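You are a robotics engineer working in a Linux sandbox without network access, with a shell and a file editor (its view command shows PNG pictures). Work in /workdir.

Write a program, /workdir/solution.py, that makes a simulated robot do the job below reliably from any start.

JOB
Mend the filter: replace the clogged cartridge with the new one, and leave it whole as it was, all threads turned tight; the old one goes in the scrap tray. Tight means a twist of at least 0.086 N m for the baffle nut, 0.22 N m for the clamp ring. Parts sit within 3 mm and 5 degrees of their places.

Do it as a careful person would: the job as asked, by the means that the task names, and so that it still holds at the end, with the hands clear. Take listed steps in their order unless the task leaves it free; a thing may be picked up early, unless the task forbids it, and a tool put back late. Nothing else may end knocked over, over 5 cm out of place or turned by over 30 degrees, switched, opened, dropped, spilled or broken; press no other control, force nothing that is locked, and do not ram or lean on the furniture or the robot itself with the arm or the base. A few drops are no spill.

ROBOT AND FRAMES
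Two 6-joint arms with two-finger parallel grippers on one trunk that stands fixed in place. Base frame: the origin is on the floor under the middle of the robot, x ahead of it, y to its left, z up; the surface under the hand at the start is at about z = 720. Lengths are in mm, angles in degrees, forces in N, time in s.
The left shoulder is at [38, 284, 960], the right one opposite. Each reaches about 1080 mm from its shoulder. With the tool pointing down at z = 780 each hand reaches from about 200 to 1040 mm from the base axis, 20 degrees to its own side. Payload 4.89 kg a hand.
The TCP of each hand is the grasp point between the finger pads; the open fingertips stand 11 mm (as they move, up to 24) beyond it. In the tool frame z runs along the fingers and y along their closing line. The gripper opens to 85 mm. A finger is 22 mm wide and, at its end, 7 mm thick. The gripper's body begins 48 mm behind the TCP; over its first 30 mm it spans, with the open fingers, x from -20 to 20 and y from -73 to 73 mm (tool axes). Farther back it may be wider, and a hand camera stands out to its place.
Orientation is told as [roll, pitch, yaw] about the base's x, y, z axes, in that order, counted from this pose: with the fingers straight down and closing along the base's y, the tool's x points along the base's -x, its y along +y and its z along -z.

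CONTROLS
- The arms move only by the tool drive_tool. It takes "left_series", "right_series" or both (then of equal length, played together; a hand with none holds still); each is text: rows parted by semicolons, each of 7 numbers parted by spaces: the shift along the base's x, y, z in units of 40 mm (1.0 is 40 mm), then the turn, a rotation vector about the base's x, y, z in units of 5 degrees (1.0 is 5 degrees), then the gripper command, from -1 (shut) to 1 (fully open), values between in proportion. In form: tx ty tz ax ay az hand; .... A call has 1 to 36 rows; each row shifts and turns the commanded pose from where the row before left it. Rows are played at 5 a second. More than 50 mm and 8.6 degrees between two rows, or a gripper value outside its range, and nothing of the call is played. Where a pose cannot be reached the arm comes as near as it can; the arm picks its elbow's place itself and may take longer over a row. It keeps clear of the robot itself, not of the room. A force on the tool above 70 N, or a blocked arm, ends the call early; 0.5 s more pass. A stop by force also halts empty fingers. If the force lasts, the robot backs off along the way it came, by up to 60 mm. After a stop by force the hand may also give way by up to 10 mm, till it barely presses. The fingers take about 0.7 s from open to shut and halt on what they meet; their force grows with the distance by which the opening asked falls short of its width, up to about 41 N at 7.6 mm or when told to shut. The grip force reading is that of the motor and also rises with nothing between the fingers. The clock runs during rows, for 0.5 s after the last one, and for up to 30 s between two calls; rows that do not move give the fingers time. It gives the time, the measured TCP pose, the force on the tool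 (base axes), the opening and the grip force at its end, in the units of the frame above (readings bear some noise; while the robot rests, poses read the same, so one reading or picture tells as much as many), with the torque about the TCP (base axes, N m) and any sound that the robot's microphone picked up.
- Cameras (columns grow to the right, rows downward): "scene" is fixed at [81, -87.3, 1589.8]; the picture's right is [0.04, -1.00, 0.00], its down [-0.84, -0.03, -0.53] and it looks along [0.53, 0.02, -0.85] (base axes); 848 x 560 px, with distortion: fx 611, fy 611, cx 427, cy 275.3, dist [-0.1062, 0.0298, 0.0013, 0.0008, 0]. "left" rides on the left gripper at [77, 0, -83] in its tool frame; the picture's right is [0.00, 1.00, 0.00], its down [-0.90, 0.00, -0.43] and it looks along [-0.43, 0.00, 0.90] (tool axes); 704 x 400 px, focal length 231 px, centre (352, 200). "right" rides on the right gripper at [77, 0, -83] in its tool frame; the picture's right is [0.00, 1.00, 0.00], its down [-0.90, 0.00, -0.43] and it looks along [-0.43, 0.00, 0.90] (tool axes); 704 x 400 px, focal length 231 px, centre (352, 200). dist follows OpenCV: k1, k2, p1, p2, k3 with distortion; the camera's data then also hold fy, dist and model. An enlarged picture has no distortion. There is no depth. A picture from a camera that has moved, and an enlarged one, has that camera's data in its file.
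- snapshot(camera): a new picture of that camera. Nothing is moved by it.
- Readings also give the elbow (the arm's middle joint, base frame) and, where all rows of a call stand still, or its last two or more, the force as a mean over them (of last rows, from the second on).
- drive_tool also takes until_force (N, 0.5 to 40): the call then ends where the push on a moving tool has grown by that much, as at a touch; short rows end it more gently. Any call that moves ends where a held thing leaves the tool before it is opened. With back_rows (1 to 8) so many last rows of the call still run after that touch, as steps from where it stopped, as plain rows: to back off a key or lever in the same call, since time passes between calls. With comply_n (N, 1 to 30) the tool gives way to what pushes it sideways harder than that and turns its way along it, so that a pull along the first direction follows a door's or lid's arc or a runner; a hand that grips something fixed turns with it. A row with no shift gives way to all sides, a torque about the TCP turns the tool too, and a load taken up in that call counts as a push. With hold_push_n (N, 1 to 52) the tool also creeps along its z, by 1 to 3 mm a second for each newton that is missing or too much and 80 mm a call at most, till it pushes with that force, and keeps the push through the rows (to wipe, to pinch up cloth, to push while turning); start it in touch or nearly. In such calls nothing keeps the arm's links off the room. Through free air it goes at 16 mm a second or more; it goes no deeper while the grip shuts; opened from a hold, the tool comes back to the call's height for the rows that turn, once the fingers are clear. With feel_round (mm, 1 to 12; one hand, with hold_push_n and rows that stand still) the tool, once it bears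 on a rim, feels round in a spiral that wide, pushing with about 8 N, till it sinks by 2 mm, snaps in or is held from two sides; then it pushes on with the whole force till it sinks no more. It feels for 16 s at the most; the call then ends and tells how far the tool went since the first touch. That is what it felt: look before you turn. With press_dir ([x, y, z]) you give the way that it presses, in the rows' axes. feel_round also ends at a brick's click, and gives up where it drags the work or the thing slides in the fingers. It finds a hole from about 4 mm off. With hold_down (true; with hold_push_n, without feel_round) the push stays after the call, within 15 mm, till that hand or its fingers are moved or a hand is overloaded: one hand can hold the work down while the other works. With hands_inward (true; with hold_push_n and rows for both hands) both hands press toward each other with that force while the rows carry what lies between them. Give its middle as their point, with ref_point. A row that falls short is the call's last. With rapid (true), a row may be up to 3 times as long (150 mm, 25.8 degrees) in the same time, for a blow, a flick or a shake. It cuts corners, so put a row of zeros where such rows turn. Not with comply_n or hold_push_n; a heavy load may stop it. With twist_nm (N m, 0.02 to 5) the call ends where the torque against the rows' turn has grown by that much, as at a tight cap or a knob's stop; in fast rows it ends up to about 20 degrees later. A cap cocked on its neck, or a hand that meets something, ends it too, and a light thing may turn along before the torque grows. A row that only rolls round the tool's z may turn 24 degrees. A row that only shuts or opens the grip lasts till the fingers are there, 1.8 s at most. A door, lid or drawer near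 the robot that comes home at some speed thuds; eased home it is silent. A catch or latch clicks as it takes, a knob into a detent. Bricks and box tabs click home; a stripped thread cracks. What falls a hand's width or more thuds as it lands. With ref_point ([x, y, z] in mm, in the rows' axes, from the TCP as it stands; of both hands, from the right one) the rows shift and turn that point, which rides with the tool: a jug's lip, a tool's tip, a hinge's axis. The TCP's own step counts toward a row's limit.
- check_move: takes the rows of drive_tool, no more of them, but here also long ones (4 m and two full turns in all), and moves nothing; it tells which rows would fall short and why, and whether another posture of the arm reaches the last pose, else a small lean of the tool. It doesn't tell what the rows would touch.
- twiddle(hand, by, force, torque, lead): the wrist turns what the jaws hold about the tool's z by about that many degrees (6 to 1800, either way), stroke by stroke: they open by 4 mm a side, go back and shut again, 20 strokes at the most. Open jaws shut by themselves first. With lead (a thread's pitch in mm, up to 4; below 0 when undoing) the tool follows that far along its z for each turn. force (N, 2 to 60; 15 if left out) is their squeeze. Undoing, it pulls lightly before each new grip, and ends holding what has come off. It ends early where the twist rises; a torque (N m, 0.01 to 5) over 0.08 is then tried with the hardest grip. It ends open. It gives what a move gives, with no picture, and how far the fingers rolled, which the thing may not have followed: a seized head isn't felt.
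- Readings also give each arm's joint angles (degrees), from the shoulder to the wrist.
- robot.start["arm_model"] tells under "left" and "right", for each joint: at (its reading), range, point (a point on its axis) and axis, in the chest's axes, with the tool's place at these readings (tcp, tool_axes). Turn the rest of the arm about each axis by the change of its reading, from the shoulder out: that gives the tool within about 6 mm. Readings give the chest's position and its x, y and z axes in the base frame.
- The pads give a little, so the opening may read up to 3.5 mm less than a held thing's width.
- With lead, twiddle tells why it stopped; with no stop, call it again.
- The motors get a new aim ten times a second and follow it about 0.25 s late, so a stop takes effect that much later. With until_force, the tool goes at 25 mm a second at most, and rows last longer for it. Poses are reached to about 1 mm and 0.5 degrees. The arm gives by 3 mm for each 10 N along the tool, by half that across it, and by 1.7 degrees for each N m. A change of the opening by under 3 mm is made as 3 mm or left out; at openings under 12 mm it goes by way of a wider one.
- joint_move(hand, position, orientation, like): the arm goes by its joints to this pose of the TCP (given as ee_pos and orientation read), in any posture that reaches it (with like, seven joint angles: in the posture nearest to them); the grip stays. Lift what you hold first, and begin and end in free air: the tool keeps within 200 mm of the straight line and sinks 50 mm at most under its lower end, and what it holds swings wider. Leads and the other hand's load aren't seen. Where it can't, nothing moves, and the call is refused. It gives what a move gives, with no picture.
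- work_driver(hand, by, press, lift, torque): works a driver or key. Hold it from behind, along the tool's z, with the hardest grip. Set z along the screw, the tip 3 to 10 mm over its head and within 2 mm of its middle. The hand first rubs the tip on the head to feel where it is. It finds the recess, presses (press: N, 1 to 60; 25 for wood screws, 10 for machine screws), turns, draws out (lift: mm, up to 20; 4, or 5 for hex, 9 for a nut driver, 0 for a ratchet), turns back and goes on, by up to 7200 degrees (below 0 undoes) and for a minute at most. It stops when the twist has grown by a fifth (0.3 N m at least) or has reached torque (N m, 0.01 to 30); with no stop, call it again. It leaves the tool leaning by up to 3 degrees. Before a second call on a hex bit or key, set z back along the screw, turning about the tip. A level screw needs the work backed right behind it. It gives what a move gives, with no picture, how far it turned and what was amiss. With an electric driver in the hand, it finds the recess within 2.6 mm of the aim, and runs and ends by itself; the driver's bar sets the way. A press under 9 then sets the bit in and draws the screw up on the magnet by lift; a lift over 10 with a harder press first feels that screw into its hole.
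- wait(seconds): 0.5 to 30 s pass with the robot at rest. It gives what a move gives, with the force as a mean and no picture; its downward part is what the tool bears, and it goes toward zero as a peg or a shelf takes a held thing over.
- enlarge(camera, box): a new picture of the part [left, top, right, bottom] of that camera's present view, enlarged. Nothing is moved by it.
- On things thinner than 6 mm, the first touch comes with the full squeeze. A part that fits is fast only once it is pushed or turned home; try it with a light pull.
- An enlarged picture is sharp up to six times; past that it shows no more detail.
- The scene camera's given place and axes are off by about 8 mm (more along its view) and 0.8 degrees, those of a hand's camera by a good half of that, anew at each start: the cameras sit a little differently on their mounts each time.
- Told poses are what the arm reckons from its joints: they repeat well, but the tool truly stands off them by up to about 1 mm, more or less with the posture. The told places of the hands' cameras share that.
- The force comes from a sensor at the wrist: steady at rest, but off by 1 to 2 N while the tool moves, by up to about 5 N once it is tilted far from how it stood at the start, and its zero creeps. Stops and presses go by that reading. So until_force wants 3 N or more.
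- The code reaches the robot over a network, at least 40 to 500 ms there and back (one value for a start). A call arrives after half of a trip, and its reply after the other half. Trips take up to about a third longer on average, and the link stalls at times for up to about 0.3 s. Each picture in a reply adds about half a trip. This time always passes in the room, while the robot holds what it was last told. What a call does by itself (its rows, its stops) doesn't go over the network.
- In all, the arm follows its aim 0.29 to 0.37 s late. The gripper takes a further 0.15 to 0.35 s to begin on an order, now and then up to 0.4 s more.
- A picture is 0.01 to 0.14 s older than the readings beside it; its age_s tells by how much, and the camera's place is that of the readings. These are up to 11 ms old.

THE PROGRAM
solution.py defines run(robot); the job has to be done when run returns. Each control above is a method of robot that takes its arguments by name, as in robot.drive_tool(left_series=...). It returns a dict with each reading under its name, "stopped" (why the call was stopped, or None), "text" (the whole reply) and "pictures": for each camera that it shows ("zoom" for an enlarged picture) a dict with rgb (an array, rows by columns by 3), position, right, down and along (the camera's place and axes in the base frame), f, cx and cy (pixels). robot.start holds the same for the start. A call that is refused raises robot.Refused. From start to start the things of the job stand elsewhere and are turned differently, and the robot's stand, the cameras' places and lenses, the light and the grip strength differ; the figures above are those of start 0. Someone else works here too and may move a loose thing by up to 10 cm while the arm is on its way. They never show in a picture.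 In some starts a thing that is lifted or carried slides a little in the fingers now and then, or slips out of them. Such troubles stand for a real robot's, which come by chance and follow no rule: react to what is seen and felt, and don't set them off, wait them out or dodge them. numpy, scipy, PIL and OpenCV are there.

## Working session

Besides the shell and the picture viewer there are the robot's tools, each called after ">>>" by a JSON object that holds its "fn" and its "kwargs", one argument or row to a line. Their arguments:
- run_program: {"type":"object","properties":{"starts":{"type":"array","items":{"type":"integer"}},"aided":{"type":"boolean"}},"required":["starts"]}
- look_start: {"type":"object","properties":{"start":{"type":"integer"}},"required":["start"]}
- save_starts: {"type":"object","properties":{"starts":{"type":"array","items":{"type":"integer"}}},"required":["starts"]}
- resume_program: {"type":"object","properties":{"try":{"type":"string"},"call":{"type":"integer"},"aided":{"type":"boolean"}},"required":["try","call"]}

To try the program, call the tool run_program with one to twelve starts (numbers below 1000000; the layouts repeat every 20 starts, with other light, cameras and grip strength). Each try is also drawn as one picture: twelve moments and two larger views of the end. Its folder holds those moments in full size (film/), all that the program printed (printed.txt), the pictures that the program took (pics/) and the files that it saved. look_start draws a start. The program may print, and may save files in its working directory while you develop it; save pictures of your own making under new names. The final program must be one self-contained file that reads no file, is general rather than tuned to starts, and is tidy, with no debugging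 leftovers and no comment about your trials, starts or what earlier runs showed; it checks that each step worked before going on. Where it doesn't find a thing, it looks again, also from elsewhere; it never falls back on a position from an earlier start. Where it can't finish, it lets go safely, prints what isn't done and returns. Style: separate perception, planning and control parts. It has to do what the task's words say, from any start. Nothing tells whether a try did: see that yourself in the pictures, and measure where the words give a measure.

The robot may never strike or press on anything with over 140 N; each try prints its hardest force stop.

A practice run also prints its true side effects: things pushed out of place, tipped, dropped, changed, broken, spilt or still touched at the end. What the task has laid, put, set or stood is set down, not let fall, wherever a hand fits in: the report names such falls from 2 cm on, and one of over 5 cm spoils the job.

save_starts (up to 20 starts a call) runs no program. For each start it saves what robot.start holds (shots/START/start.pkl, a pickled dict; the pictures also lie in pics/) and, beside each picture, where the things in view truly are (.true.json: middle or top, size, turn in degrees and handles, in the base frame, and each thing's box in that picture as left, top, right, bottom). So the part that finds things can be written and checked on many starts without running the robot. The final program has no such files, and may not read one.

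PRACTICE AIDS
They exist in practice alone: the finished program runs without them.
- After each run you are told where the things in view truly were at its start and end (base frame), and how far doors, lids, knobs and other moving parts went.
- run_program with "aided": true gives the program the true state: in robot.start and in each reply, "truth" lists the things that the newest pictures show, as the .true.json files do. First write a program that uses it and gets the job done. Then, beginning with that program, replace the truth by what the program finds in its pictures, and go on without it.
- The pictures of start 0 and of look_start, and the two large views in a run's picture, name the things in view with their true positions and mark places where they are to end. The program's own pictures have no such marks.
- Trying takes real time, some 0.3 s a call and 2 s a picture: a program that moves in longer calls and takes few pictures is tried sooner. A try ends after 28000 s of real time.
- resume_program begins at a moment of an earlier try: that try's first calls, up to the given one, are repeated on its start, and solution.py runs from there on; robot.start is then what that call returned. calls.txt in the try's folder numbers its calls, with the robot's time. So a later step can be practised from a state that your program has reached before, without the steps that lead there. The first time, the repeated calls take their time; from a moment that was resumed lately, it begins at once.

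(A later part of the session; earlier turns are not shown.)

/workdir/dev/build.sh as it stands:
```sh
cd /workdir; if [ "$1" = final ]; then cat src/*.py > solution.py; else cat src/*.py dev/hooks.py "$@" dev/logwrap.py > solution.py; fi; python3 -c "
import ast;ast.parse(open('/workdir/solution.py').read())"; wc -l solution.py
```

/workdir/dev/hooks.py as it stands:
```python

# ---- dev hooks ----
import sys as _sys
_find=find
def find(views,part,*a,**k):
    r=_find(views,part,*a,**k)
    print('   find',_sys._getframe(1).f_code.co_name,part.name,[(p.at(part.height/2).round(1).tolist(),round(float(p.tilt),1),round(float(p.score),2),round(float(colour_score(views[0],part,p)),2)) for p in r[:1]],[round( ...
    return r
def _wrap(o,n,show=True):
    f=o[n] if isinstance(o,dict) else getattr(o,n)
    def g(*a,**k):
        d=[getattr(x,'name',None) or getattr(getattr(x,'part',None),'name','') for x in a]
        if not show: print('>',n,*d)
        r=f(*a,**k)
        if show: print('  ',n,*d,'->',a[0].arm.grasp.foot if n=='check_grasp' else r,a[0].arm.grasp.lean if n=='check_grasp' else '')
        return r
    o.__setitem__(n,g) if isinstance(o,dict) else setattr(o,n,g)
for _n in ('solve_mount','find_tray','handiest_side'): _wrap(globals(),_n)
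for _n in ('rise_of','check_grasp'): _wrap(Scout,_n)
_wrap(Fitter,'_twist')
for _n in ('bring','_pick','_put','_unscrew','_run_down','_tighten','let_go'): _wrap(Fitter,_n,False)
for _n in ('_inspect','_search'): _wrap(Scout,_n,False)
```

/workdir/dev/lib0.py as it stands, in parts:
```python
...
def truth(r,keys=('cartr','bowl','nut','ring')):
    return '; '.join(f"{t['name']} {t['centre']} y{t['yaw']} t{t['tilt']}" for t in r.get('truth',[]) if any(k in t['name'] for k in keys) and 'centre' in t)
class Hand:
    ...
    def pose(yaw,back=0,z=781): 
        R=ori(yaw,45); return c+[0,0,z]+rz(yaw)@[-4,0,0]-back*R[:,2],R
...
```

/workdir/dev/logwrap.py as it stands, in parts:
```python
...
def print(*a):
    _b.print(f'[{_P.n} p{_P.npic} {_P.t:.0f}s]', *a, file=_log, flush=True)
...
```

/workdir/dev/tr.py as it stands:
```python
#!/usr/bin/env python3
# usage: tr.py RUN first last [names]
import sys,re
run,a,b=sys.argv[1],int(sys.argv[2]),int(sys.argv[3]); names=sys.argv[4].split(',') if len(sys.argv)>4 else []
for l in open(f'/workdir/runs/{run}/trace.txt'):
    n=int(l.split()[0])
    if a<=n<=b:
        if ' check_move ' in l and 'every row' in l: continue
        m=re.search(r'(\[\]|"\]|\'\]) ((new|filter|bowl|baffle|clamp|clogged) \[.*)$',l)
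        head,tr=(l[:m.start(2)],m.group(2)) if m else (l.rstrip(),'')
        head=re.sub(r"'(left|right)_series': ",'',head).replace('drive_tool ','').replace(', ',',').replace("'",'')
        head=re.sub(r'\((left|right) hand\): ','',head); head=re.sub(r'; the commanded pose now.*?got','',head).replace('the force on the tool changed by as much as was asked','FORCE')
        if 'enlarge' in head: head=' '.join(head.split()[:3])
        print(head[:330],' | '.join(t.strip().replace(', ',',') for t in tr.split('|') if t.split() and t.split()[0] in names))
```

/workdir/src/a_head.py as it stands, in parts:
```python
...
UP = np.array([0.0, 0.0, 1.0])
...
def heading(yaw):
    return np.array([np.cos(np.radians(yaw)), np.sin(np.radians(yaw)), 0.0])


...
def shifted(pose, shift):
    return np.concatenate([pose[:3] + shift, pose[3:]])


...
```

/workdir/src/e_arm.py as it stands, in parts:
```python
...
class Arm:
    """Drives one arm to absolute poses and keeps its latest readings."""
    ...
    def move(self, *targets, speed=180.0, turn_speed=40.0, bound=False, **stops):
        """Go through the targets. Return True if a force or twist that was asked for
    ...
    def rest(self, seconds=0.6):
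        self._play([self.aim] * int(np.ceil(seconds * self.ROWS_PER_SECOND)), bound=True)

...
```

```bash
cd /workdir && python3 dev/tr.py 024_start51 110 190 filter,bowl,clamp | cut -c1-330
```

```text
110 205.3 enlarge filter [584,-88,804] y-135 t0 | bowl [584,-88,802] y-135 t0 | clamp [583,-89,770] y-161 t0
112 209.1 {3} [[584.4,-87.8,875.5],[0.0,0.1,0.0],[0.4,-0.5,0.6],[0.07,0.05,0.02],60.0,0.1] []  filter [584,-88,804] y-135 t0 | bowl [584,-88,802] y-135 t0 | clamp [583,-89,770] y-161 t0
113 209.1 enlarge filter [584,-88,804] y-135 t0 | bowl [584,-88,802] y-135 t0 | clamp [583,-89,770] y-161 t0
114 212.8 {11,until_force: 5.0} [[584.2,-87.7,821.0],[0.0,0.1,0.0],[0.6,-0.7,0.3],[0.09,0.08,0.0],60.0,0.1] []  filter [584,-88,804] y-135 t0 | bowl [584,-88,802] y-135 t0 | clamp [583,-89,770] y-161 t0
115 214.9 {1} [[584.2,-87.8,821.2],[0.0,0.1,0.0],[0.0,-0.4,0.5],[0.05,-0.01,0.02],44.0,42.3] []  filter [584,-88,804] y-135 t0 | bowl [584,-88,802] y-135 t0 | clamp [583,-89,770] y-161 t0
116 216.0 {1} [[583.9,-88.0,824.3],[0.0,0.1,0.0],[0.7,-0.3,-0.7],[0.03,0.08,0.0],44.0,42.6] []  filter [583,-88,807] y-135 t0 | bowl [584,-88,805] y-135 t0 | clamp [583,-89,770] y-161 t0
117 217.2 {1} [[585.0,-88.2,823.9],[-0.1,0.8,0.0],[-7.1,-1.1,1.5],[0.02,0.39,0.0],44.0,42.1] []  filter [584,-89,807] y-135 t1 | bowl [584,-88,805] y-135 t1 | clamp [583,-89,770] y-161 t0
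118 218.3 {1} [[584.2,-87.2,824.0],[-0.6,0.2,-0.2],[-0.9,-5.3,-1.1],[-0.25,0.07,-0.06],44.0,42.5] []  filter [583,-88,804] y-136 t0 | bowl [584,-88,805] y-135 t1 | clamp [583,-89,770] y-161 t0
119 219.4 {1} [[582.7,-88.0,824.0],[0.0,-0.4,-0.1],[4.2,-0.3,-1.3],[-0.01,-0.16,-0.04],44.0,43.1] []  filter [583,-88,804] y-136 t0 | bowl [582,-88,805] y-135 t0 | clamp [583,-89,770] y-161 t0
120 220.5 {1} [[583.8,-89.5,824.3],[0.4,0.2,0.0],[-1.1,3.7,0.0],[0.19,0.05,-0.03],44.0,42.9] []  filter [583,-89,804] y-136 t0 | bowl [583,-89,805] y-135 t0 | clamp [583,-89,770] y-161 t0
121 221.7 {1} [[584.4,-88.3,824.2],[-0.1,0.1,0.0],[-0.3,-0.7,-0.2],[0.05,0.05,0.0],44.0,42.5] []  filter [583,-89,804] y-136 t0 | bowl [584,-88,805] y-135 t0 | clamp [583,-89,770] y-161 t0
122 223.2 {2,until_force: 12} [[584.5,-88.2,826.3],[0.0,0.1,0.0],[0.6,-0.3,0.1],[0.05,0.09,0.01],44.0,42.4] ["stopped in row 2 FORCE"]  filter [584,-88,804] y-136 t0 | bowl [584,-88,807] y-135 t0 | clamp [584,-88,771] y-161 t0
123 224.5 {2,until_force: 5.0} [[584.4,-87.3,821.4],[0.0,0.1,0.0],[0.6,-0.4,0.6],[0.05,0.11,0.01],44.0,42.4] []  filter [584,-88,804] y-136 t0 | bowl [584,-88,803] y-135 t0 | clamp [584,-88,770] y-162 t0
124 226.0 {3} [[584.4,-87.3,821.4],[0.0,0.1,0.0],[0.9,0.0,1.0],[0.02,0.12,0.01],44.0,41.9] []  filter [584,-88,804] y-136 t0 | bowl [584,-88,803] y-135 t0 | clamp [584,-88,770] y-162 t0
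125 227.5 {1} [[584.4,-87.3,821.5],[0.0,0.1,0.0],[0.6,-0.4,0.7],[0.05,0.09,0.01],58.0,0.1] []  filter [584,-88,804] y-136 t0 | bowl [584,-88,802] y-135 t0 | clamp [584,-88,770] y-162 t0
126 229.4 {5} [[584.2,-87.2,876.0],[0.0,0.1,0.0],[0.3,-0.3,0.2],[0.03,0.04,0.0],58.0,0.3] []  filter [584,-88,804] y-136 t0 | bowl [584,-88,802] y-135 t0 | clamp [584,-88,770] y-162 t0
127 231.1 {1} [[584.2,-87.1,875.9],[0.0,0.1,0.0],[0.2,-0.4,0.0],[0.05,0.03,0.0],85.2,0.0] []  filter [584,-88,804] y-136 t0 | bowl [584,-88,802] y-135 t0 | clamp [584,-88,770] y-162 t0
129 234.6 {9} [[536.2,-88.0,823.0],[0.0,-45.2,-0.3],[0.4,2.9,2.0],[-0.33,0.24,-0.26],85.2,0.0] []  filter [584,-88,804] y-136 t0 | bowl [584,-88,802] y-135 t0 | clamp [584,-88,770] y-162 t0
130 234.6 enlarge filter [584,-88,804] y-136 t0 | bowl [584,-88,802] y-135 t0 | clamp [584,-88,770] y-162 t0
132 238.9 {10} [[560.5,-48.3,827.0],[-0.3,-45.2,-59.6],[-0.7,0.5,1.0],[0.02,-0.01,0.09],72.4,0.0] []  filter [584,-88,804] y-136 t0 | bowl [584,-88,802] y-135 t0 | clamp [584,-88,770] y-162 t0
133 242.2 {12,until_force: 8} [[582.3,-84.4,785.1],[-0.3,-45.1,-59.6],[-0.5,0.8,1.3],[0.01,0.04,0.07],72.4,0.0] []  filter [584,-88,804] y-136 t0 | bowl [584,-88,802] y-135 t0 | clamp [584,-88,770] y-162 t0
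134 244.5 {1} [[581.9,-84.7,785.4],[-0.4,-45.1,-59.6],[-4.0,-3.6,4.3],[-0.18,0.15,0.03],57.6,42.4] []  filter [584,-88,804] y-136 t0 | bowl [584,-88,802] y-135 t0 | clamp [584,-88,770] y-161 t0
135 248.7 {16} [[581.9,-90.8,788.6],[0.0,-44.8,59.8],[2.0,1.7,1.5],[-0.41,0.27,0.01],57.6,42.1] []  filter [584,-88,804] y-136 t0 | bowl [584,-88,802] y-135 t0 | clamp [584,-87,773] y-42 t1
136 249.8 {1,until_force: 8} [[582.0,-90.7,793.7],[0.0,-44.8,59.7],[2.4,1.7,0.9],[-0.34,0.3,0.05],57.6,42.7] []  filter [584,-88,804] y-136 t0 | bowl [584,-88,802] y-135 t0 | clamp [584,-87,778] y-42 t1
137 251.6 {4} [[580.7,-89.6,793.9],[0.1,-44.9,29.7],[1.3,1.9,1.9],[-0.35,0.29,-0.11],57.6,42.0] []  filter [584,-88,804] y-136 t0 | bowl [584,-88,802] y-136 t0 | clamp [584,-88,778] y-72 t1
138 253.7 {6,until_force: 4} [[580.3,-90.3,786.2],[-0.1,-44.9,29.9],[1.0,2.2,2.4],[-0.46,0.25,-0.16],57.6,42.4] ["stopped in row 6 FORCE"]  filter [584,-88,804] y-136 t0 | bowl [584,-88,802] y-136 t0 | clamp [583,-89,770] y-72 t0
139 255.4 {4} [[582.5,-91.0,786.2],[0.3,-44.9,57.5],[0.0,6.5,-1.1],[-0.52,0.18,-1.36],58.0,42.6] []  filter [584,-88,804] y-136 t0 | bowl [584,-88,802] y-136 t0 | clamp [583,-89,770] y-71 t0
140 257.6 {1} [[582.5,-91.0,786.2],[0.2,-44.9,57.5],[1.9,2.5,1.5],[-0.44,0.29,-0.02],74.0,0.0] []  filter [584,-88,804] y-136 t0 | bowl [584,-88,802] y-136 t0 | clamp [583,-89,770] y-72 t0
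141 259.5 {5} [[560.4,-127.7,829.9],[0.2,-44.9,59.6],[1.7,2.0,1.5],[-0.4,0.24,-0.02],74.0,0.0] []  filter [584,-88,804] y-136 t0 | bowl [584,-88,802] y-136 t0 | clamp [583,-89,770] y-72 t0
143 263.2 {10} [[537.8,-87.5,822.7],[-0.1,-45.2,0.2],[0.2,2.5,1.8],[-0.3,0.21,-0.19],74.0,0.0] []  filter [584,-88,804] y-136 t0 | bowl [584,-88,802] y-136 t0 | clamp [583,-89,770] y-72 t0
144 263.2 enlarge filter [584,-88,804] y-136 t0 | bowl [584,-88,802] y-136 t0 | clamp [583,-89,770] y-72 t0
145 265.5 {3} [[537.8,-87.5,822.8],[-0.2,-45.2,0.3],[0.5,2.5,1.6],[-0.3,0.23,-0.2],74.0,0.1] []  filter [584,-88,804] y-136 t0 | bowl [584,-88,802] y-136 t0 | clamp [583,-89,770] y-72 t0
146 267.4 {5} [[498.5,-87.6,862.1],[-0.2,-45.2,0.3],[0.6,2.7,1.9],[-0.31,0.24,-0.25],74.0,0.0] []  filter [584,-88,804] y-136 t0 | bowl [584,-88,802] y-136 t0 | clamp [583,-89,770] y-72 t0
147 269.0 {1} [[498.4,-87.6,862.2],[-0.2,-45.2,0.3],[0.7,2.7,1.8],[-0.3,0.25,-0.25],85.2,0.1] []  filter [584,-88,804] y-136 t0 | bowl [584,-88,802] y-136 t0 | clamp [583,-89,770] y-72 t0
149 272.1 {9} [[584.4,-88.4,903.1],[0.0,0.1,0.0],[0.5,-0.7,0.3],[0.08,0.06,0.0],85.2,0.0] []  filter [584,-88,804] y-136 t0 | bowl [584,-88,802] y-136 t0 | clamp [583,-89,770] y-72 t0
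150 272.1 enlarge filter [584,-88,804] y-136 t0 | bowl [584,-88,802] y-136 t0 | clamp [583,-89,770] y-72 t0
152 276.1 {3} [[584.2,-87.3,875.3],[0.0,0.0,0.0],[0.2,-0.3,0.3],[0.02,0.02,0.01],60.0,0.1] []  filter [584,-88,804] y-136 t0 | bowl [584,-88,802] y-136 t0 | clamp [583,-89,770] y-72 t0
153 276.1 enlarge filter [584,-88,804] y-136 t0 | bowl [584,-88,802] y-136 t0 | clamp [583,-89,770] y-72 t0
154 279.9 {11,until_force: 5.0} [[584.2,-87.4,821.0],[0.0,0.1,0.0],[-0.2,-0.2,0.3],[0.0,-0.03,0.01],60.0,0.1] []  filter [584,-88,804] y-136 t0 | bowl [584,-88,802] y-136 t0 | clamp [583,-89,770] y-72 t0
155 282.3 {1} [[584.1,-87.4,821.4],[0.0,0.0,0.0],[0.0,-0.5,0.5],[0.02,0.02,0.02],44.0,42.4] []  filter [584,-88,804] y-136 t0 | bowl [584,-88,803] y-136 t1 | clamp [583,-89,770] y-72 t0
156 283.4 {1} [[584.0,-87.5,824.7],[0.0,0.1,0.0],[-0.1,0.1,0.0],[-0.03,0.0,0.0],44.0,42.9] []  filter [584,-88,804] y-136 t0 | bowl [584,-88,806] y-136 t1 | clamp [583,-89,770] y-72 t0
157 284.5 {1} [[585.3,-87.7,824.3],[-0.1,0.7,0.0],[-7.7,-1.7,1.7],[0.05,0.24,0.0],44.0,42.4] []  filter [584,-88,805] y-135 t0 | bowl [584,-88,805] y-136 t1 | clamp [583,-89,770] y-72 t0
158 285.6 {1} [[584.6,-86.8,824.1],[-0.6,0.2,-0.2],[-1.1,-5.7,0.4],[-0.24,0.07,-0.05],44.0,42.9] []  filter [584,-88,805] y-136 t0 | bowl [584,-87,805] y-136 t1 | clamp [583,-89,770] y-71 t0
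159 286.7 {1} [[582.7,-87.6,824.9],[0.0,-0.3,-0.1],[3.4,-1.0,0.6],[0.0,-0.08,-0.02],44.0,42.7] []  filter [583,-88,804] y-137 t0 | bowl [583,-88,806] y-136 t1 | clamp [583,-89,770] y-72 t0
160 287.8 {1} [[584.0,-89.3,825.0],[0.4,0.2,0.0],[-1.0,3.2,0.8],[0.22,0.08,-0.02],44.0,43.0] []  filter [583,-88,804] y-137 t0 | bowl [584,-89,806] y-136 t0 | clamp [583,-89,770] y-71 t0
161 288.9 {1} [[584.7,-88.0,824.6],[-0.1,0.1,0.0],[0.2,-0.8,-0.5],[0.05,0.1,0.01],44.0,42.7] []  filter [583,-88,804] y-137 t0 | bowl [584,-88,806] y-136 t1 | clamp [583,-89,770] y-72 t0
162 290.4 {2,until_force: 12} [[584.3,-88.3,825.7],[0.0,0.0,0.0],[-0.2,-0.5,0.2],[0.08,-0.02,0.02],44.0,42.5] ["stopped in row 2 FORCE"]  filter [584,-88,804] y-137 t0 | bowl [584,-88,807] y-136 t0 | clamp [583,-89,770] y-72 t0
163 291.5 {1,until_force: 5.0} [[584.1,-87.4,821.3],[-0.1,0.1,-0.1],[-0.1,-1.2,0.4],[-0.04,0.1,0.01],44.0,42.5] []  filter [584,-88,804] y-137 t0 | bowl [584,-88,802] y-136 t0 | clamp [583,-89,770] y-72 t0
164 293.1 {3} [[584.1,-87.3,821.3],[-0.1,0.1,0.0],[-0.4,-1.6,0.3],[-0.03,0.05,0.0],44.0,41.9] []  filter [584,-88,804] y-137 t0 | bowl [584,-88,802] y-136 t0 | clamp [583,-89,770] y-72 t0
165 294.8 {1} [[584.1,-87.3,821.3],[-0.1,0.1,-0.1],[0.2,-0.1,0.5],[0.01,0.04,0.02],57.6,0.0] []  filter [584,-88,804] y-137 t0 | bowl [584,-88,802] y-136 t0 | clamp [583,-89,770] y-72 t0
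166 296.7 {5} [[584.0,-87.7,877.1],[-0.1,0.1,-0.1],[-0.1,0.0,0.2],[-0.01,0.0,0.0],57.6,0.0] []  filter [584,-88,804] y-137 t0 | bowl [584,-88,802] y-136 t0 | clamp [583,-89,770] y-72 t0
167 298.4 {1} [[584.0,-87.6,877.1],[-0.1,0.1,0.0],[0.0,-0.2,0.1],[0.01,0.01,-0.01],85.2,0.1] []  filter [584,-88,804] y-137 t0 | bowl [584,-88,802] y-136 t0 | clamp [583,-89,770] y-72 t0
169 301.8 {9} [[537.4,-87.9,822.3],[0.0,-45.1,0.2],[-0.1,2.6,2.4],[-0.3,0.23,-0.22],85.2,0.0] []  filter [584,-88,804] y-137 t0 | bowl [584,-88,802] y-136 t0 | clamp [583,-89,770] y-72 t0
170 301.8 enlarge filter [584,-88,804] y-137 t0 | bowl [584,-88,802] y-136 t0 | clamp [583,-89,770] y-72 t0
172 306.4 {10} [[560.5,-47.8,827.1],[0.2,-45.1,-60.4],[-0.5,0.0,0.8],[0.04,0.0,0.09],72.4,0.0] []  filter [584,-88,804] y-137 t0 | bowl [584,-88,802] y-136 t0 | clamp [583,-89,770] y-72 t0
173 309.9 {13,until_force: 8} [[581.7,-84.1,783.7],[0.2,-45.0,-60.4],[-0.7,1.1,0.9],[-0.06,0.0,0.07],72.4,0.2] []  filter [584,-88,804] y-137 t0 | bowl [584,-88,802] y-136 t0 | clamp [583,-89,770] y-72 t0
174 312.0 {1} [[581.2,-84.4,783.8],[0.0,-45.1,-60.0],[-0.5,0.8,1.2],[-0.02,0.02,0.07],57.6,42.7] []  filter [584,-88,804] y-137 t0 | bowl [584,-88,802] y-136 t0 | clamp [583,-89,770] y-72 t0
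175 316.8 {19} [[580.5,-90.7,787.6],[-0.1,-45.0,60.4],[2.3,0.9,1.3],[-0.4,0.22,0.0],58.4,43.1] []  filter [583,-88,804] y-136 t0 | bowl [583,-88,802] y-136 t0 | clamp [582,-87,773] y-69 t0
176 317.9 {1,until_force: 8} [[580.8,-90.9,792.9],[-0.1,-45.0,60.2],[1.7,2.0,1.2],[-0.38,0.26,-0.01],58.4,43.3] []  filter [583,-88,804] y-136 t0 | bowl [583,-88,802] y-136 t0 | clamp [582,-88,779] y-69 t0
177 319.6 {4} [[579.8,-89.6,792.5],[0.4,-44.9,30.0],[1.4,2.8,1.9],[-0.45,0.32,-0.19],58.4,43.1] []  filter [583,-88,804] y-136 t0 | bowl [583,-88,802] y-136 t0 | clamp [583,-88,778] y-99 t0
178 321.6 {6,until_force: 4} [[580.4,-90.4,784.9],[0.2,-44.9,30.1],[1.6,-0.8,2.4],[-0.46,0.23,-0.17],58.4,42.7] ["stopped in row 6 FORCE"]  filter [583,-88,804] y-136 t0 | bowl [583,-89,802] y-136 t0 | clamp [583,-89,770] y-99 t0
179 323.4 {4} [[581.7,-90.7,785.5],[-0.3,-45.1,60.0],[4.0,-0.9,1.2],[-0.47,0.21,0.04],58.4,42.6] []  filter [583,-88,804] y-136 t0 | bowl [583,-89,802] y-136 t0 | clamp [583,-88,770] y-99 t0
180 325.7 {1} [[581.9,-90.5,786.5],[-0.6,-45.1,62.5],[1.9,2.0,1.5],[-0.43,0.26,0.01],74.4,0.2] []  filter [583,-88,804] y-136 t0 | bowl [583,-89,802] y-136 t0 | clamp [583,-88,770] y-96 t0
181 327.6 {5} [[559.9,-127.3,828.7],[-0.1,-44.8,60.5],[2.0,1.8,1.5],[-0.4,0.29,0.02],74.4,0.0] []  filter [583,-88,804] y-136 t0 | bowl [583,-89,802] y-136 t0 | clamp [583,-88,770] y-96 t0
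183 331.4 {10} [[536.9,-87.9,823.0],[-0.2,-44.8,0.1],[0.0,2.4,2.5],[-0.3,0.24,-0.21],74.4,0.0] []  filter [583,-88,804] y-136 t0 | bowl [583,-89,802] y-136 t0 | clamp [583,-88,770] y-96 t0
184 331.4 enlarge filter [583,-88,804] y-136 t0 | bowl [583,-89,802] y-136 t0 | clamp [583,-88,770] y-96 t0
185 333.6 {3} [[536.9,-87.8,823.2],[-0.3,-44.8,0.2],[-0.1,2.2,2.3],[-0.28,0.22,-0.19],74.4,0.0] []  filter [583,-88,804] y-136 t0 | bowl [583,-89,802] y-136 t0 | clamp [583,-88,770] y-96 t0
186 335.5 {5} [[498.0,-87.8,862.1],[-0.3,-44.8,0.3],[-0.1,2.6,1.7],[-0.3,0.17,-0.24],74.4,0.1] []  filter [583,-88,804] y-136 t0 | bowl [583,-89,802] y-136 t0 | clamp [583,-88,770] y-96 t0
187 337.0 {1} [[497.9,-87.8,862.0],[-0.3,-44.8,0.2],[0.8,2.2,2.0],[-0.26,0.29,-0.2],85.2,0.0] []  filter [583,-88,804] y-136 t0 | bowl [583,-89,802] y-136 t0 | clamp [583,-88,770] y-96 t0
189 340.1 {9} [[584.4,-88.3,902.2],[0.2,-0.2,-0.1],[0.2,-0.4,0.0],[0.04,0.05,0.0],85.2,0.0] []  filter [583,-88,804] y-136 t0 | bowl [583,-89,802] y-136 t0 | clamp [583,-88,770] y-96 t0
190 340.1 enlarge filter [583,-88,804] y-136 t0 | bowl [583,-89,802] y-136 t0 | clamp [583,-88,770] y-96 t0
```

```bash
cd /workdir && cat > dev/t_ringdown.py <<'EOF'
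import glob,re,sys,subprocess
for d in sorted(glob.glob(f'/workdir/runs/{sys.argv[1]}_start*')):
    L=open(d+'/trace.txt').read().split('\n')
    print('==',d)
    for i,l in enumerate(L):
        if "'until_force': 4}" in l:
            out=[]
            for k in (i-2,i-1,i,i+1,i+2):
                m=re.search(r'\[(\[.*?\]), (\[.*?\]), (\[.*?\]), (\[.*?\]), ([\d.]+), ([\d.]+)\]',L[k]); c=re.search(r'clamp (\[.*?\]) y(\S+) t(\S+)',L[k])
                p,o,f,t=[eval(m.group(j)) for j in (1,2,3,4)]
                out.append(f"z{p[2]:.1f} y{o[2]:.0f} fz{f[2]:.0f} tz{t[2]:.2f} R{eval(c.group(1))[2]} {c.group(2)}")
            # next guard lift
            res=''
            for k in range(i+3,min(i+60,len(L))):
                if "'until_force': 4}" in L[k]: break
                if "'until_force': 12}" in L[k]: res+='X' if 'as was asked' in L[k] else 'o'
            print(L[i].split()[0],' | '.join(out),res)
EOF
python3 dev/t_ringdown.py 024
```

```text
== /workdir/runs/024_start23
98 z792.8 y60 fz-2 tz-0.08 R778 -133 | z792.8 y30 fz-1 tz-0.07 R778 -163 | z785.0 y30 fz-1 tz-0.05 R770 -163 | z787.5 y60 fz-2 tz-0.03 R772 -158 | z787.6 y60 fz-2 tz-0.02 R770 -160 oo
== /workdir/runs/024_start40
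102 z793.8 y60 fz-1 tz0.14 R778 -133 | z794.4 y30 fz-0 tz0.18 R778 -163 | z786.7 y30 fz0 tz0.22 R770 -163 | z786.9 y58 fz-3 tz-0.75 R770 -161 | z788.2 y60 fz0 tz0.20 R770 -159 oo
== /workdir/runs/024_start42
106 z793.7 y60 fz-2 tz0.06 R778 30 | z793.7 y30 fz-2 tz0.09 R778 0 | z785.9 y30 fz-1 tz0.09 R770 0 | z786.2 y59 fz-6 tz-0.32 R770 3 | z788.2 y60 fz-2 tz0.06 R770 4 oo
== /workdir/runs/024_start43
111 z794.0 y60 fz-1 tz0.08 R778 -19 | z794.9 y30 fz-0 tz0.09 R779 -49 | z786.1 y30 fz1 tz0.04 R770 -49 | z788.6 y60 fz-0 tz0.19 R772 -45 | z788.5 y60 fz-1 tz0.19 R770 -44 oo
== /workdir/runs/024_start44
119 z794.0 y60 fz1 tz-0.18 R778 108 | z794.5 y30 fz1 tz-0.18 R778 78 | z786.4 y30 fz2 tz-0.23 R770 78 | z788.0 y60 fz0 tz-0.25 R772 82 | z787.5 y60 fz1 tz-0.20 R770 83 oo
== /workdir/runs/024_start46
98 z792.4 y60 fz-1 tz0.04 R777 -89 | z792.9 y30 fz-1 tz0.05 R778 -119 | z785.5 y30 fz0 tz0.05 R770 -119 | z787.6 y60 fz-1 tz0.07 R772 -115 | z786.9 y60 fz-0 tz0.06 R770 -114 oX
143 z792.9 y60 fz-1 tz0.11 R778 -112 | z793.5 y30 fz-0 tz0.07 R779 -142 | z785.2 y30 fz1 tz0.00 R770 -142 | z786.3 y59 fz-2 tz-0.02 R771 -141 | z787.1 y60 fz-0 tz0.13 R770 -137 oo
== /workdir/runs/024_start51
101 z792.9 y60 fz2 tz-0.01 R778 -134 | z793.6 y30 fz2 tz-0.18 R778 -164 | z785.5 y30 fz2 tz-0.17 R770 -164 | z785.9 y58 fz-1 tz-1.32 R770 -161 | z785.9 y58 fz1 tz0.02 R770 -161 X
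138 z793.7 y60 fz1 tz0.05 R778 -42 | z793.9 y30 fz2 tz-0.11 R778 -72 | z786.2 y30 fz2 tz-0.16 R770 -72 | z786.2 y58 fz-1 tz-1.36 R770 -71 | z786.2 y58 fz2 tz-0.02 R770 -72 X
178 z792.9 y60 fz1 tz-0.01 R779 -69 | z792.5 y30 fz2 tz-0.19 R778 -99 | z784.9 y30 fz2 tz-0.17 R770 -99 | z785.5 y60 fz1 tz0.04 R770 -99 | z786.5 y62 fz2 tz0.01 R770 -96 oX
226 z793.6 y60 fz1 tz0.03 R777 26 | z794.3 y30 fz2 tz-0.19 R778 -4 | z786.4 y30 fz2 tz-0.20 R770 -4 | z786.6 y58 fz-0 tz-1.22 R770 -4 | z787.8 y60 fz1 tz0.03 R770 -4 X
266 z793.7 y60 fz1 tz-0.01 R778 116 | z794.4 y30 fz2 tz-0.11 R778 86 | z786.3 y30 fz2 tz-0.15 R770 86 | z786.6 y58 fz-3 tz-1.27 R770 87 | z787.7 y60 fz2 tz0.01 R770 90 oX
314 z792.5 y60 fz1 tz0.02 R778 92 | z793.4 y30 fz2 tz-0.16 R779 62 | z784.6 y30 fz2 tz-0.17 R770 62 | z784.9 y58 fz-3 tz-1.14 R770 62 | z786.4 y60 fz2 tz-0.01 R770 64 oo
== /workdir/runs/024_start53
112 z793.9 y60 fz-0 tz0.04 R779 -16 | z793.7 y30 fz-0 tz0.18 R779 -46 | z785.4 y30 fz0 tz0.14 R770 -46 | z785.8 y59 fz-3 tz-0.54 R770 -43 | z787.0 y60 fz-0 tz0.03 R770 -42 oo
== /workdir/runs/024_start54
101 z792.3 y60 fz1 tz0.02 R778 -88 | z792.4 y30 fz1 tz0.12 R779 -118 | z784.5 y30 fz2 tz0.07 R770 -118 | z784.2 y58 fz-2 tz-1.37 R770 -115 | z785.9 y60 fz2 tz-0.05 R770 -112 oo
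== /workdir/runs/024_start56
101 z792.6 y60 fz-0 tz0.05 R777 -89 | z793.1 y30 fz-2 tz0.06 R778 -119 | z785.8 y30 fz0 tz0.05 R770 -119 | z788.2 y60 fz-1 tz0.02 R773 -113 | z787.1 y60 fz0 tz0.09 R770 -113 oo
== /workdir/runs/024_start58
106 z793.4 y60 fz-1 tz-0.28 R778 28 | z793.9 y30 fz-1 tz-0.23 R779 -2 | z785.5 y30 fz-0 tz-0.15 R770 -2 | z788.0 y60 fz-1 tz-0.20 R772 2 | z788.1 y60 fz-0 tz-0.24 R770 3 oo
== /workdir/runs/024_start59
106 z793.2 y60 fz-1 tz0.01 R777 33 | z793.1 y30 fz-0 tz0.11 R777 3 | z786.1 y30 fz0 tz0.05 R770 3 | z788.1 y60 fz-1 tz-0.02 R772 6 | z787.7 y60 fz-1 tz-0.03 R770 6 oo
```

```bash
cd /workdir && cat > dev/x_ring.py <<'EOF'

def run(robot):
    arm=Arm(robot,'right'); arm.asked_opening=0
    g=arm.aim.copy(); low=shifted(g,3*UP)
    def st(tag):
        c=[t for n,t in robot.truth.items() if 'clamp' in n][0]; b=[t for n,t in robot.truth.items() if 'filter bowl' in n][0]
        print(tag,round(arm.pose[2]-g[2],1),'fz',arm.force[2],'tz',arm.torque[2],'ring',c['centre'][2],c['yaw'],'bowl',b['centre'][2])
        return c['centre'][2]>772
    for i in range(14):
        arm.move(low,speed=25,bound=True)
        for yaw in 35*i+np.array([0,90,180,270]): arm.move(shifted(low,3*heading(yaw)),bound=True)
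        arm.move(low,bound=True); st(f'{i} nudged')
        arm.move(shifted(g,9*UP),speed=25,bound=True)
        if not st('   lifted'):
            arm.rest(1.5)
            if not st('   waited'):
                p=arm.aim.copy();p[5]+=15;arm.move(p,bound=True)
                if not st('   turned'):
                    p=arm.aim.copy();p[5]+=30;arm.move(p,bound=True)
                    if not st('   turned more'):
                        arm.move(shifted(arm.aim,3*UP),speed=25,bound=True)
                        if not st('   pulled more'): return
        arm.move(shifted(g,13*UP),speed=25,bound=True)
EOF
sh dev/build.sh dev/x_ring.py; grep -n "115\|116" runs/024_start51/calls.txt | head -4; for d in runs/023_start*; do echo $d; grep -o "filter \[[^|]*| bowl \[[^|]*" $d/trace.txt | sed -n '1p;$p'; done
```

```text
1596 solution.py
70:70 116.5 s drive_tool
115:115 214.9 s drive_tool
116:116 216.0 s drive_tool
652:652 1151.9 s drive_tool
runs/023_start20
filter [583, -89, 804] y-135 t0 | bowl [583, -89, 802] y-135 t0 
filter [584, -89, 804] y-142 t0 | bowl [584, -89, 802] y-135 t0 
runs/023_start21
filter [583, -89, 804] y-135 t0 | bowl [583, -89, 802] y-135 t0 
filter [583, -89, 804] y-138 t0 | bowl [584, -89, 802] y-136 t0 
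runs/023_start23
filter [583, -18, 804] y-135 t0 | bowl [583, -18, 802] y-135 t0 
filter [583, -18, 804] y-134 t0 | bowl [583, -18, 802] y-134 t0 
runs/023_start25
filter [583, -18, 804] y-135 t0 | bowl [583, -18, 802] y-135 t0 
filter [584, -18, 804] y-140 t0 | bowl [584, -18, 802] y-135 t0 
runs/023_start27
filter [583, -89, 804] y-135 t0 | bowl [583, -89, 802] y-135 t0 
filter [584, -88, 804] y-135 t0 | bowl [584, -89, 802] y-135 t0 
runs/023_start28
filter [583, -18, 804] y-135 t0 | bowl [583, -18, 802] y-135 t0 
filter [584, -18, 804] y-142 t0 | bowl [584, -18, 802] y-135 t0 
runs/023_start29
filter [583, -18, 804] y-135 t0 | bowl [583, -18, 802] y-135 t0 
filter [584, -18, 804] y-136 t0 | bowl [583, -17, 802] y-135 t0 
runs/023_start30
filter [625, 0, 804] y-90 t0 | bowl [625, 0, 802] y-90 t0 
filter [625, 0, 804] y-93 t0 | bowl [625, 0, 802] y-92 t0 
runs/023_start32
filter [625, 0, 804] y-90 t0 | bowl [625, 0, 802] y-90 t0 
filter [626, 0, 804] y-91 t0 | bowl [625, 0, 802] y-91 t0 
runs/023_start34
filter [725, 0, 804] y-90 t0 | bowl [725, 0, 802] y-90 t0 
filter [846, 0, 760] y-92 t0 | bowl [604, 0, 755] y-91 t0 
runs/023_start35
filter [583, -18, 804] y-135 t0 | bowl [583, -18, 802] y-135 t0 
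filter [584, -18, 804] y-136 t0 | bowl [583, -18, 802] y-135 t0 
runs/023_start37
filter [654, -89, 804] y-135 t0 | bowl [654, -89, 802] y-135 t0 
filter [655, -89, 804] y-138 t0 | bowl [654, -88, 802] y-136 t0 
```

>>> {"fn": "resume_program", "kwargs": {
  "try": "024_start51",
  "call": 115,
  "aided": true
}}

```text
start 51: the program ran to its end; ended at 348 s after 112 calls; force stops 0; side effects: af guard is still touched; picture: runs/025_start51/film.png
truly, at the start (base frame, mm): new cartridge middle [603.0, 25.0, 736.0], turned -42.0 degrees; filter bowl middle [583.0, -89.0, 804.0], turned -135.0 degrees; bowl guard middle [583.0, -89.0, 802.0], turned -135.0 degrees; clamp ring middle [583.0, -89.0, 766.0], turned -135.0 degrees; clogged cartridge middle [583.0, -89.0, 787.0], turned -135.0 degrees; scrap tray top [707.0, -7.0, 724.0], turned -135.0 degrees; panel switch middle [727.0, 213.0, 733.0], turned -140.0 degrees; dimmer knob middle [747.0, 104.0, 728.0], turned -135.0 degrees; air filter leaflet middle [786.0, -229.0, 853.0], turned -133.0 degrees; driver box middle [796.0, 279.0, 735.0], turned -131.0 degrees; opal cover middle [818.0, 207.0, 727.0], turned -132.0 degrees; scrap tray middle [707.0, -7.0, 732.0], turned -135.0 degrees; dimmer module middle [808.0, 37.0, 740.0], turned -129.0 degrees; opal cover middle [859.0, 166.0, 727.0], turned -137.0 degrees; light bar middle [900.0, 125.0, 731.0], turned -137.0 degrees
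truly, at the end (base frame, mm): new cartridge middle [603.0, 25.0, 736.0], turned -42.0 degrees; filter bowl middle [584.0, -88.0, 804.0], turned -136.0 degrees; bowl guard middle [584.0, -88.0, 815.0], turned -135.0 degrees; baffle nut middle [583.0, -89.0, 812.0], turned -135.0 degrees; clamp ring middle [583.0, -89.0, 778.0], turned -162.0 degrees; clogged cartridge middle [583.0, -89.0, 787.0], turned -135.0 degrees; scrap tray top [707.0, -7.0, 724.0], turned -135.0 degrees; scrap tray middle [707.0, -7.0, 732.0], turned -135.0 degrees; air filter leaflet middle [786.0, -229.0, 853.0], turned -133.0 degrees; dimmer knob middle [747.0, 104.0, 728.0], turned -135.0 degrees; dimmer module middle [808.0, 37.0, 740.0], turned -129.0 degrees; panel switch middle [727.0, 213.0, 733.0], turned -140.0 degrees; opal cover middle [859.0, 166.0, 727.0], turned -137.0 degrees; opal cover middle [818.0, 207.0, 727.0], turned -132.0 degrees; light bar middle [900.0, 125.0, 731.0], turned -137.0 degrees; light bar middle [937.0, 88.0, 731.0], turned -133.0 degrees
```

```bash
cd /workdir && cat runs/025_start51/log.txt
```

```text
[6 p0 222s] 0 nudged 3.1 fz -0.3 tz 0.0 ring 770.0 -161.0 bowl 804.0
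[7 p0 223s]    lifted 9.0 fz -0.7 tz 0.0 ring 775.0 -161.0 bowl 804.0
[14 p0 231s] 1 nudged 2.7 fz -0.5 tz -0.01 ring 770.0 -161.0 bowl 804.0
[15 p0 232s]    lifted 9.6 fz -1.0 tz -0.01 ring 775.0 -161.0 bowl 804.0
[22 p0 240s] 2 nudged 3.2 fz -0.4 tz 0.0 ring 770.0 -161.0 bowl 804.0
[23 p0 242s]    lifted 9.5 fz -0.1 tz 0.0 ring 775.0 -161.0 bowl 804.0
[30 p0 250s] 3 nudged 3.3 fz -0.6 tz 0.0 ring 770.0 -161.0 bowl 804.0
[31 p0 252s]    lifted 9.4 fz -1.1 tz 0.0 ring 775.0 -161.0 bowl 804.0
[38 p0 260s] 4 nudged 3.1 fz -0.3 tz -0.01 ring 770.0 -161.0 bowl 804.0
[39 p0 261s]    lifted 9.0 fz -0.7 tz 0.0 ring 774.0 -161.0 bowl 804.0
[46 p0 269s] 5 nudged 3.1 fz -0.4 tz 0.01 ring 770.0 -161.0 bowl 804.0
[47 p0 270s]    lifted 9.0 fz -0.8 tz -0.01 ring 774.0 -162.0 bowl 804.0
[54 p0 279s] 6 nudged 2.7 fz -0.3 tz 0.02 ring 770.0 -162.0 bowl 804.0
[55 p0 280s]    lifted 9.5 fz -0.7 tz -0.01 ring 775.0 -162.0 bowl 804.0
[62 p0 288s] 7 nudged 3.5 fz 0.2 tz 0.02 ring 770.0 -162.0 bowl 804.0
[63 p0 290s]    lifted 9.2 fz -0.8 tz -0.01 ring 774.0 -162.0 bowl 804.0
[70 p0 298s] 8 nudged 3.0 fz 0.2 tz 0.01 ring 770.0 -162.0 bowl 804.0
[71 p0 299s]    lifted 9.5 fz -0.4 tz 0.0 ring 774.0 -162.0 bowl 804.0
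[78 p0 307s] 9 nudged 3.0 fz -0.3 tz 0.01 ring 770.0 -162.0 bowl 804.0
[79 p0 309s]    lifted 9.7 fz -0.6 tz 0.0 ring 775.0 -162.0 bowl 804.0
[86 p0 317s] 10 nudged 3.3 fz 0.1 tz 0.01 ring 770.0 -162.0 bowl 804.0
[87 p0 318s]    lifted 9.6 fz -0.7 tz -0.01 ring 774.0 -162.0 bowl 804.0
[94 p0 326s] 11 nudged 3.0 fz 0.1 tz 0.0 ring 770.0 -162.0 bowl 804.0
[95 p0 328s]    lifted 9.2 fz -0.8 tz -0.01 ring 774.0 -162.0 bowl 804.0
[102 p0 336s] 12 nudged 2.7 fz -0.5 tz 0.01 ring 770.0 -162.0 bowl 804.0
[103 p0 337s]    lifted 9.6 fz -0.2 tz -0.01 ring 775.0 -162.0 bowl 804.0
[110 p0 345s] 13 nudged 2.9 fz -0.5 tz -0.01 ring 770.0 -162.0 bowl 804.0
[111 p0 347s]    lifted 9.9 fz -0.8 tz -0.01 ring 775.0 -162.0 bowl 804.0
[112 p0 348s] cpu 0
```

```bash
cd /workdir
for f in $(grep -l "left the tool" runs/*/trace.txt); do r=$(basename $(dirname $f)); for n in $(grep "left the tool" $f | awk '{print $1}'); do echo "== $r $n"; python3 dev/tr.py $r $((n-3)) $((n+1)) new,filter | cut -c1-300; done; done
```

```text
== 017_start39 133
130 247.3 enlarge new [688,-70,736] y-175 t0 | filter [553,107,760] y-90 t0
131 249.6 {6} [[625.4,50.6,817.7],[0.1,0.0,0.0],[-0.1,-0.3,0.6],[0.07,-0.02,-0.01],74.7,0.1] []  new [688,-70,736] y-175 t0 | filter [553,107,760] y-90 t0
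132 251.2 {1} [[625.3,50.2,817.7],[0.0,0.0,0.0],[-0.2,-1.8,0.9],[0.02,-0.02,-0.02],28.8,30.8] []  new [688,-70,736] y-175 t0 | filter [553,107,760] y-90 t0
133 253.1 {6} [[625.2,51.1,883.6],[0.2,-0.1,0.0],[0.1,0.3,0.2],[-0.02,0.03,-0.02],0.0,23.1] [stopped in row 6 the held thing left the tool; the commanded pose is now the measured one]  new [688,-70,736] y-175 t0 | filter [553,107,760] y-90 t0
== 023_start25 269
266 526.7 {1} [[643.0,-69.5,750.7],[-0.1,0.0,0.0],[1.1,0.2,-0.5],[0.0,0.12,0.02],23.5,34.5] []  new [643,-69,736] y-68 t0 | filter [584,-168,760] y-141 t0
267 528.1 {2,until_force: 12} [[643.2,-69.5,760.3],[-0.1,0.0,0.0],[0.7,-0.2,-1.9],[0.05,0.09,0.01],23.5,34.0] []  new [643,-69,746] y-68 t0 | filter [584,-168,760] y-141 t0
269 530.4 {10} [[643.0,-69.3,852.6],[-0.1,0.0,0.0],[0.6,0.3,-1.8],[-0.04,0.08,0.0],0.0,23.9] [stopped in row 5 the held thing left the tool; the commanded pose is now the measured one]  new [637,-70,736] y-76 t0 | filter [584,-168,760] y-141 t0
270 532.0 {3} [[643.1,-69.4,853.0],[-0.1,0.0,0.0],[0.7,0.1,-1.5],[0.0,0.09,0.0],0.0,24.3] []  new [637,-70,736] y-76 t0 | filter [584,-168,760] y-141 t0
== 023_start30 318
315 574.0 {1} [[638.8,-129.7,750.9],[0.0,-0.3,0.0],[0.4,-1.1,0.3],[0.14,0.07,0.02],24.1,26.9] []  new [639,-129,736] y-155 t0 | filter [526,-110,760] y-93 t0
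316 575.4 {2,until_force: 12} [[638.9,-129.5,760.4],[0.0,-0.3,0.0],[0.4,-0.8,-0.6],[0.11,0.08,0.01],24.1,26.9] []  new [639,-129,746] y-155 t0 | filter [526,-110,760] y-93 t0
318 578.2 {12} [[633.7,-85.3,857.6],[-0.1,-0.4,0.0],[0.6,-0.9,0.3],[0.14,0.07,0.01],0.0,20.5] [stopped in row 8 the held thing left the tool; the commanded pose is now the measured one]  new [642,-132,736] y-174 t0 | filter [526,-110,760] y-93 t0
319 579.7 {3} [[633.7,-85.5,857.4],[0.0,-0.3,0.0],[0.5,-1.0,0.2],[0.16,0.07,0.02],0.0,20.6] []  new [642,-132,736] y-174 t0 | filter [526,-110,760] y-93 t0
== 023_start34 285
283 581.6 {11} [[706.5,0.1,784.7],[0.0,-0.2,-0.2],[-2.4,1.3,4.6],[0.06,-0.01,0.09],43.9,2.1] []  new [629,-119,736] y-67 t0 | filter [846,0,760] y-92 t0
284 582.8 {8,until_force: 5.0} [[706.4,-0.0,784.6],[0.1,-0.5,-0.2],[-1.6,0.9,1.8],[-0.14,-0.04,0.0],43.9,3.2] ["stopped in row 2 FORCE"]  new [629,-119,736] y-67 t0 | filter [846,0,760] y-92 t0
285 583.9 {3} [[706.6,-0.1,784.8],[0.2,0.0,-0.1],[0.3,0.1,0.2],[-0.09,-0.04,0.03],43.7,2.8] [stopped in row 3 the held thing left the tool; the commanded pose is now the measured one]  new [629,-119,736] y-67 t0 | filter [846,0,760] y-92 t0
286 585.8 {5} [[706.1,0.1,839.7],[0.3,0.0,-0.2],[0.3,0.7,-1.4],[-0.11,0.04,0.0],42.8,0.1] []  new [629,-119,736] y-67 t0 | filter [846,0,760] y-92 t0
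== 024_start40 149
146 256.4 {1} [[583.6,-88.7,819.5],[0.1,0.1,0.0],[-0.3,-0.8,1.0],[0.12,-0.05,0.01],38.9,33.6] []  new [434,-23,736] y-64 t0 | filter [583,-89,804] y-137 t0
147 257.7 {2,until_force: 12} [[583.6,-88.7,829.4],[0.1,0.1,0.0],[-0.4,-0.8,-0.7],[0.11,-0.04,-0.02],38.9,33.7] []  new [434,-23,736] y-64 t0 | filter [583,-89,815] y-137 t0
149 261.2 {13} [[534.3,31.3,886.8],[-0.3,0.0,0.0],[-1.1,-0.3,0.2],[0.03,-0.17,0.0],0.0,11.4] [heard: thud,stopped in row 10 the held thing left the tool; the commanded pose is now the measured one]  new [434,-23,736] y-64 t0 | filter [549,-6,760] y-147 t0
150 262.7 {3} [[534.1,31.3,887.0],[-0.1,0.0,0.0],[-0.9,-1.0,0.0],[0.14,-0.13,-0.01],0.0,27.5] []  new [434,-23,736] y-64 t0 | filter [549,-6,760] y-147 t0
== 024_start40 296
293 605.2 {1} [[421.7,-55.6,746.1],[0.3,45.1,-24.9],[1.7,1.2,0.1],[-0.18,0.13,0.23],23.2,33.5] []  new [413,-52,732] y65 t90 | filter [549,-6,760] y-147 t0
294 606.6 {2,until_force: 12} [[421.4,-55.7,755.9],[0.3,45.1,-24.9],[1.7,0.8,-1.1],[-0.11,0.19,0.16],23.2,34.0] []  new [413,-52,742] y65 t90 | filter [549,-6,760] y-147 t0
296 609.4 {25} [[425.6,-56.2,785.7],[0.3,35.6,-10.0],[0.4,1.1,-0.3],[-0.16,0.04,0.11],0.0,26.5] [stopped in row 5 the held thing left the tool; the commanded pose is now the measured one]  new [456,19,732] y60 t90 | filter [549,-6,760] y-147 t0
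297 610.9 {3} [[425.5,-56.2,785.4],[0.3,35.6,-10.1],[0.6,1.0,-0.4],[-0.16,0.08,0.12],0.0,26.5] []  new [484,68,732] y60 t90 | filter [549,-6,760] y-147 t0
== 024_start59 398
395 759.6 {1} [[526.8,159.8,750.7],[0.1,-0.1,0.0],[-1.1,-0.2,0.9],[0.04,-0.13,0.0],23.8,22.3] []  new [526,159,736] y-112 t180 | filter [746,80,760] y-90 t0
396 761.1 {2,until_force: 12} [[526.9,159.7,760.8],[0.1,-0.1,0.0],[-0.5,0.2,-1.0],[-0.02,-0.08,-0.01],23.8,22.8] []  new [526,159,746] y-112 t180 | filter [746,80,760] y-90 t0
398 763.7 {13} [[526.8,159.7,848.3],[0.1,-0.2,0.0],[-1.2,0.6,-0.9],[-0.07,-0.18,-0.03],0.0,18.4] [stopped in row 5 the held thing left the tool; the commanded pose is now the measured one]  new [522,186,736] y-118 t180 | filter [746,80,760] y-90 t0
399 765.4 {3} [[526.7,159.7,848.6],[0.1,-0.1,0.0],[-1.3,0.6,-0.5],[-0.06,-0.2,-0.02],0.0,18.7] []  new [522,186,736] y-118 t180 | filter [746,80,760] y-90 t0
```

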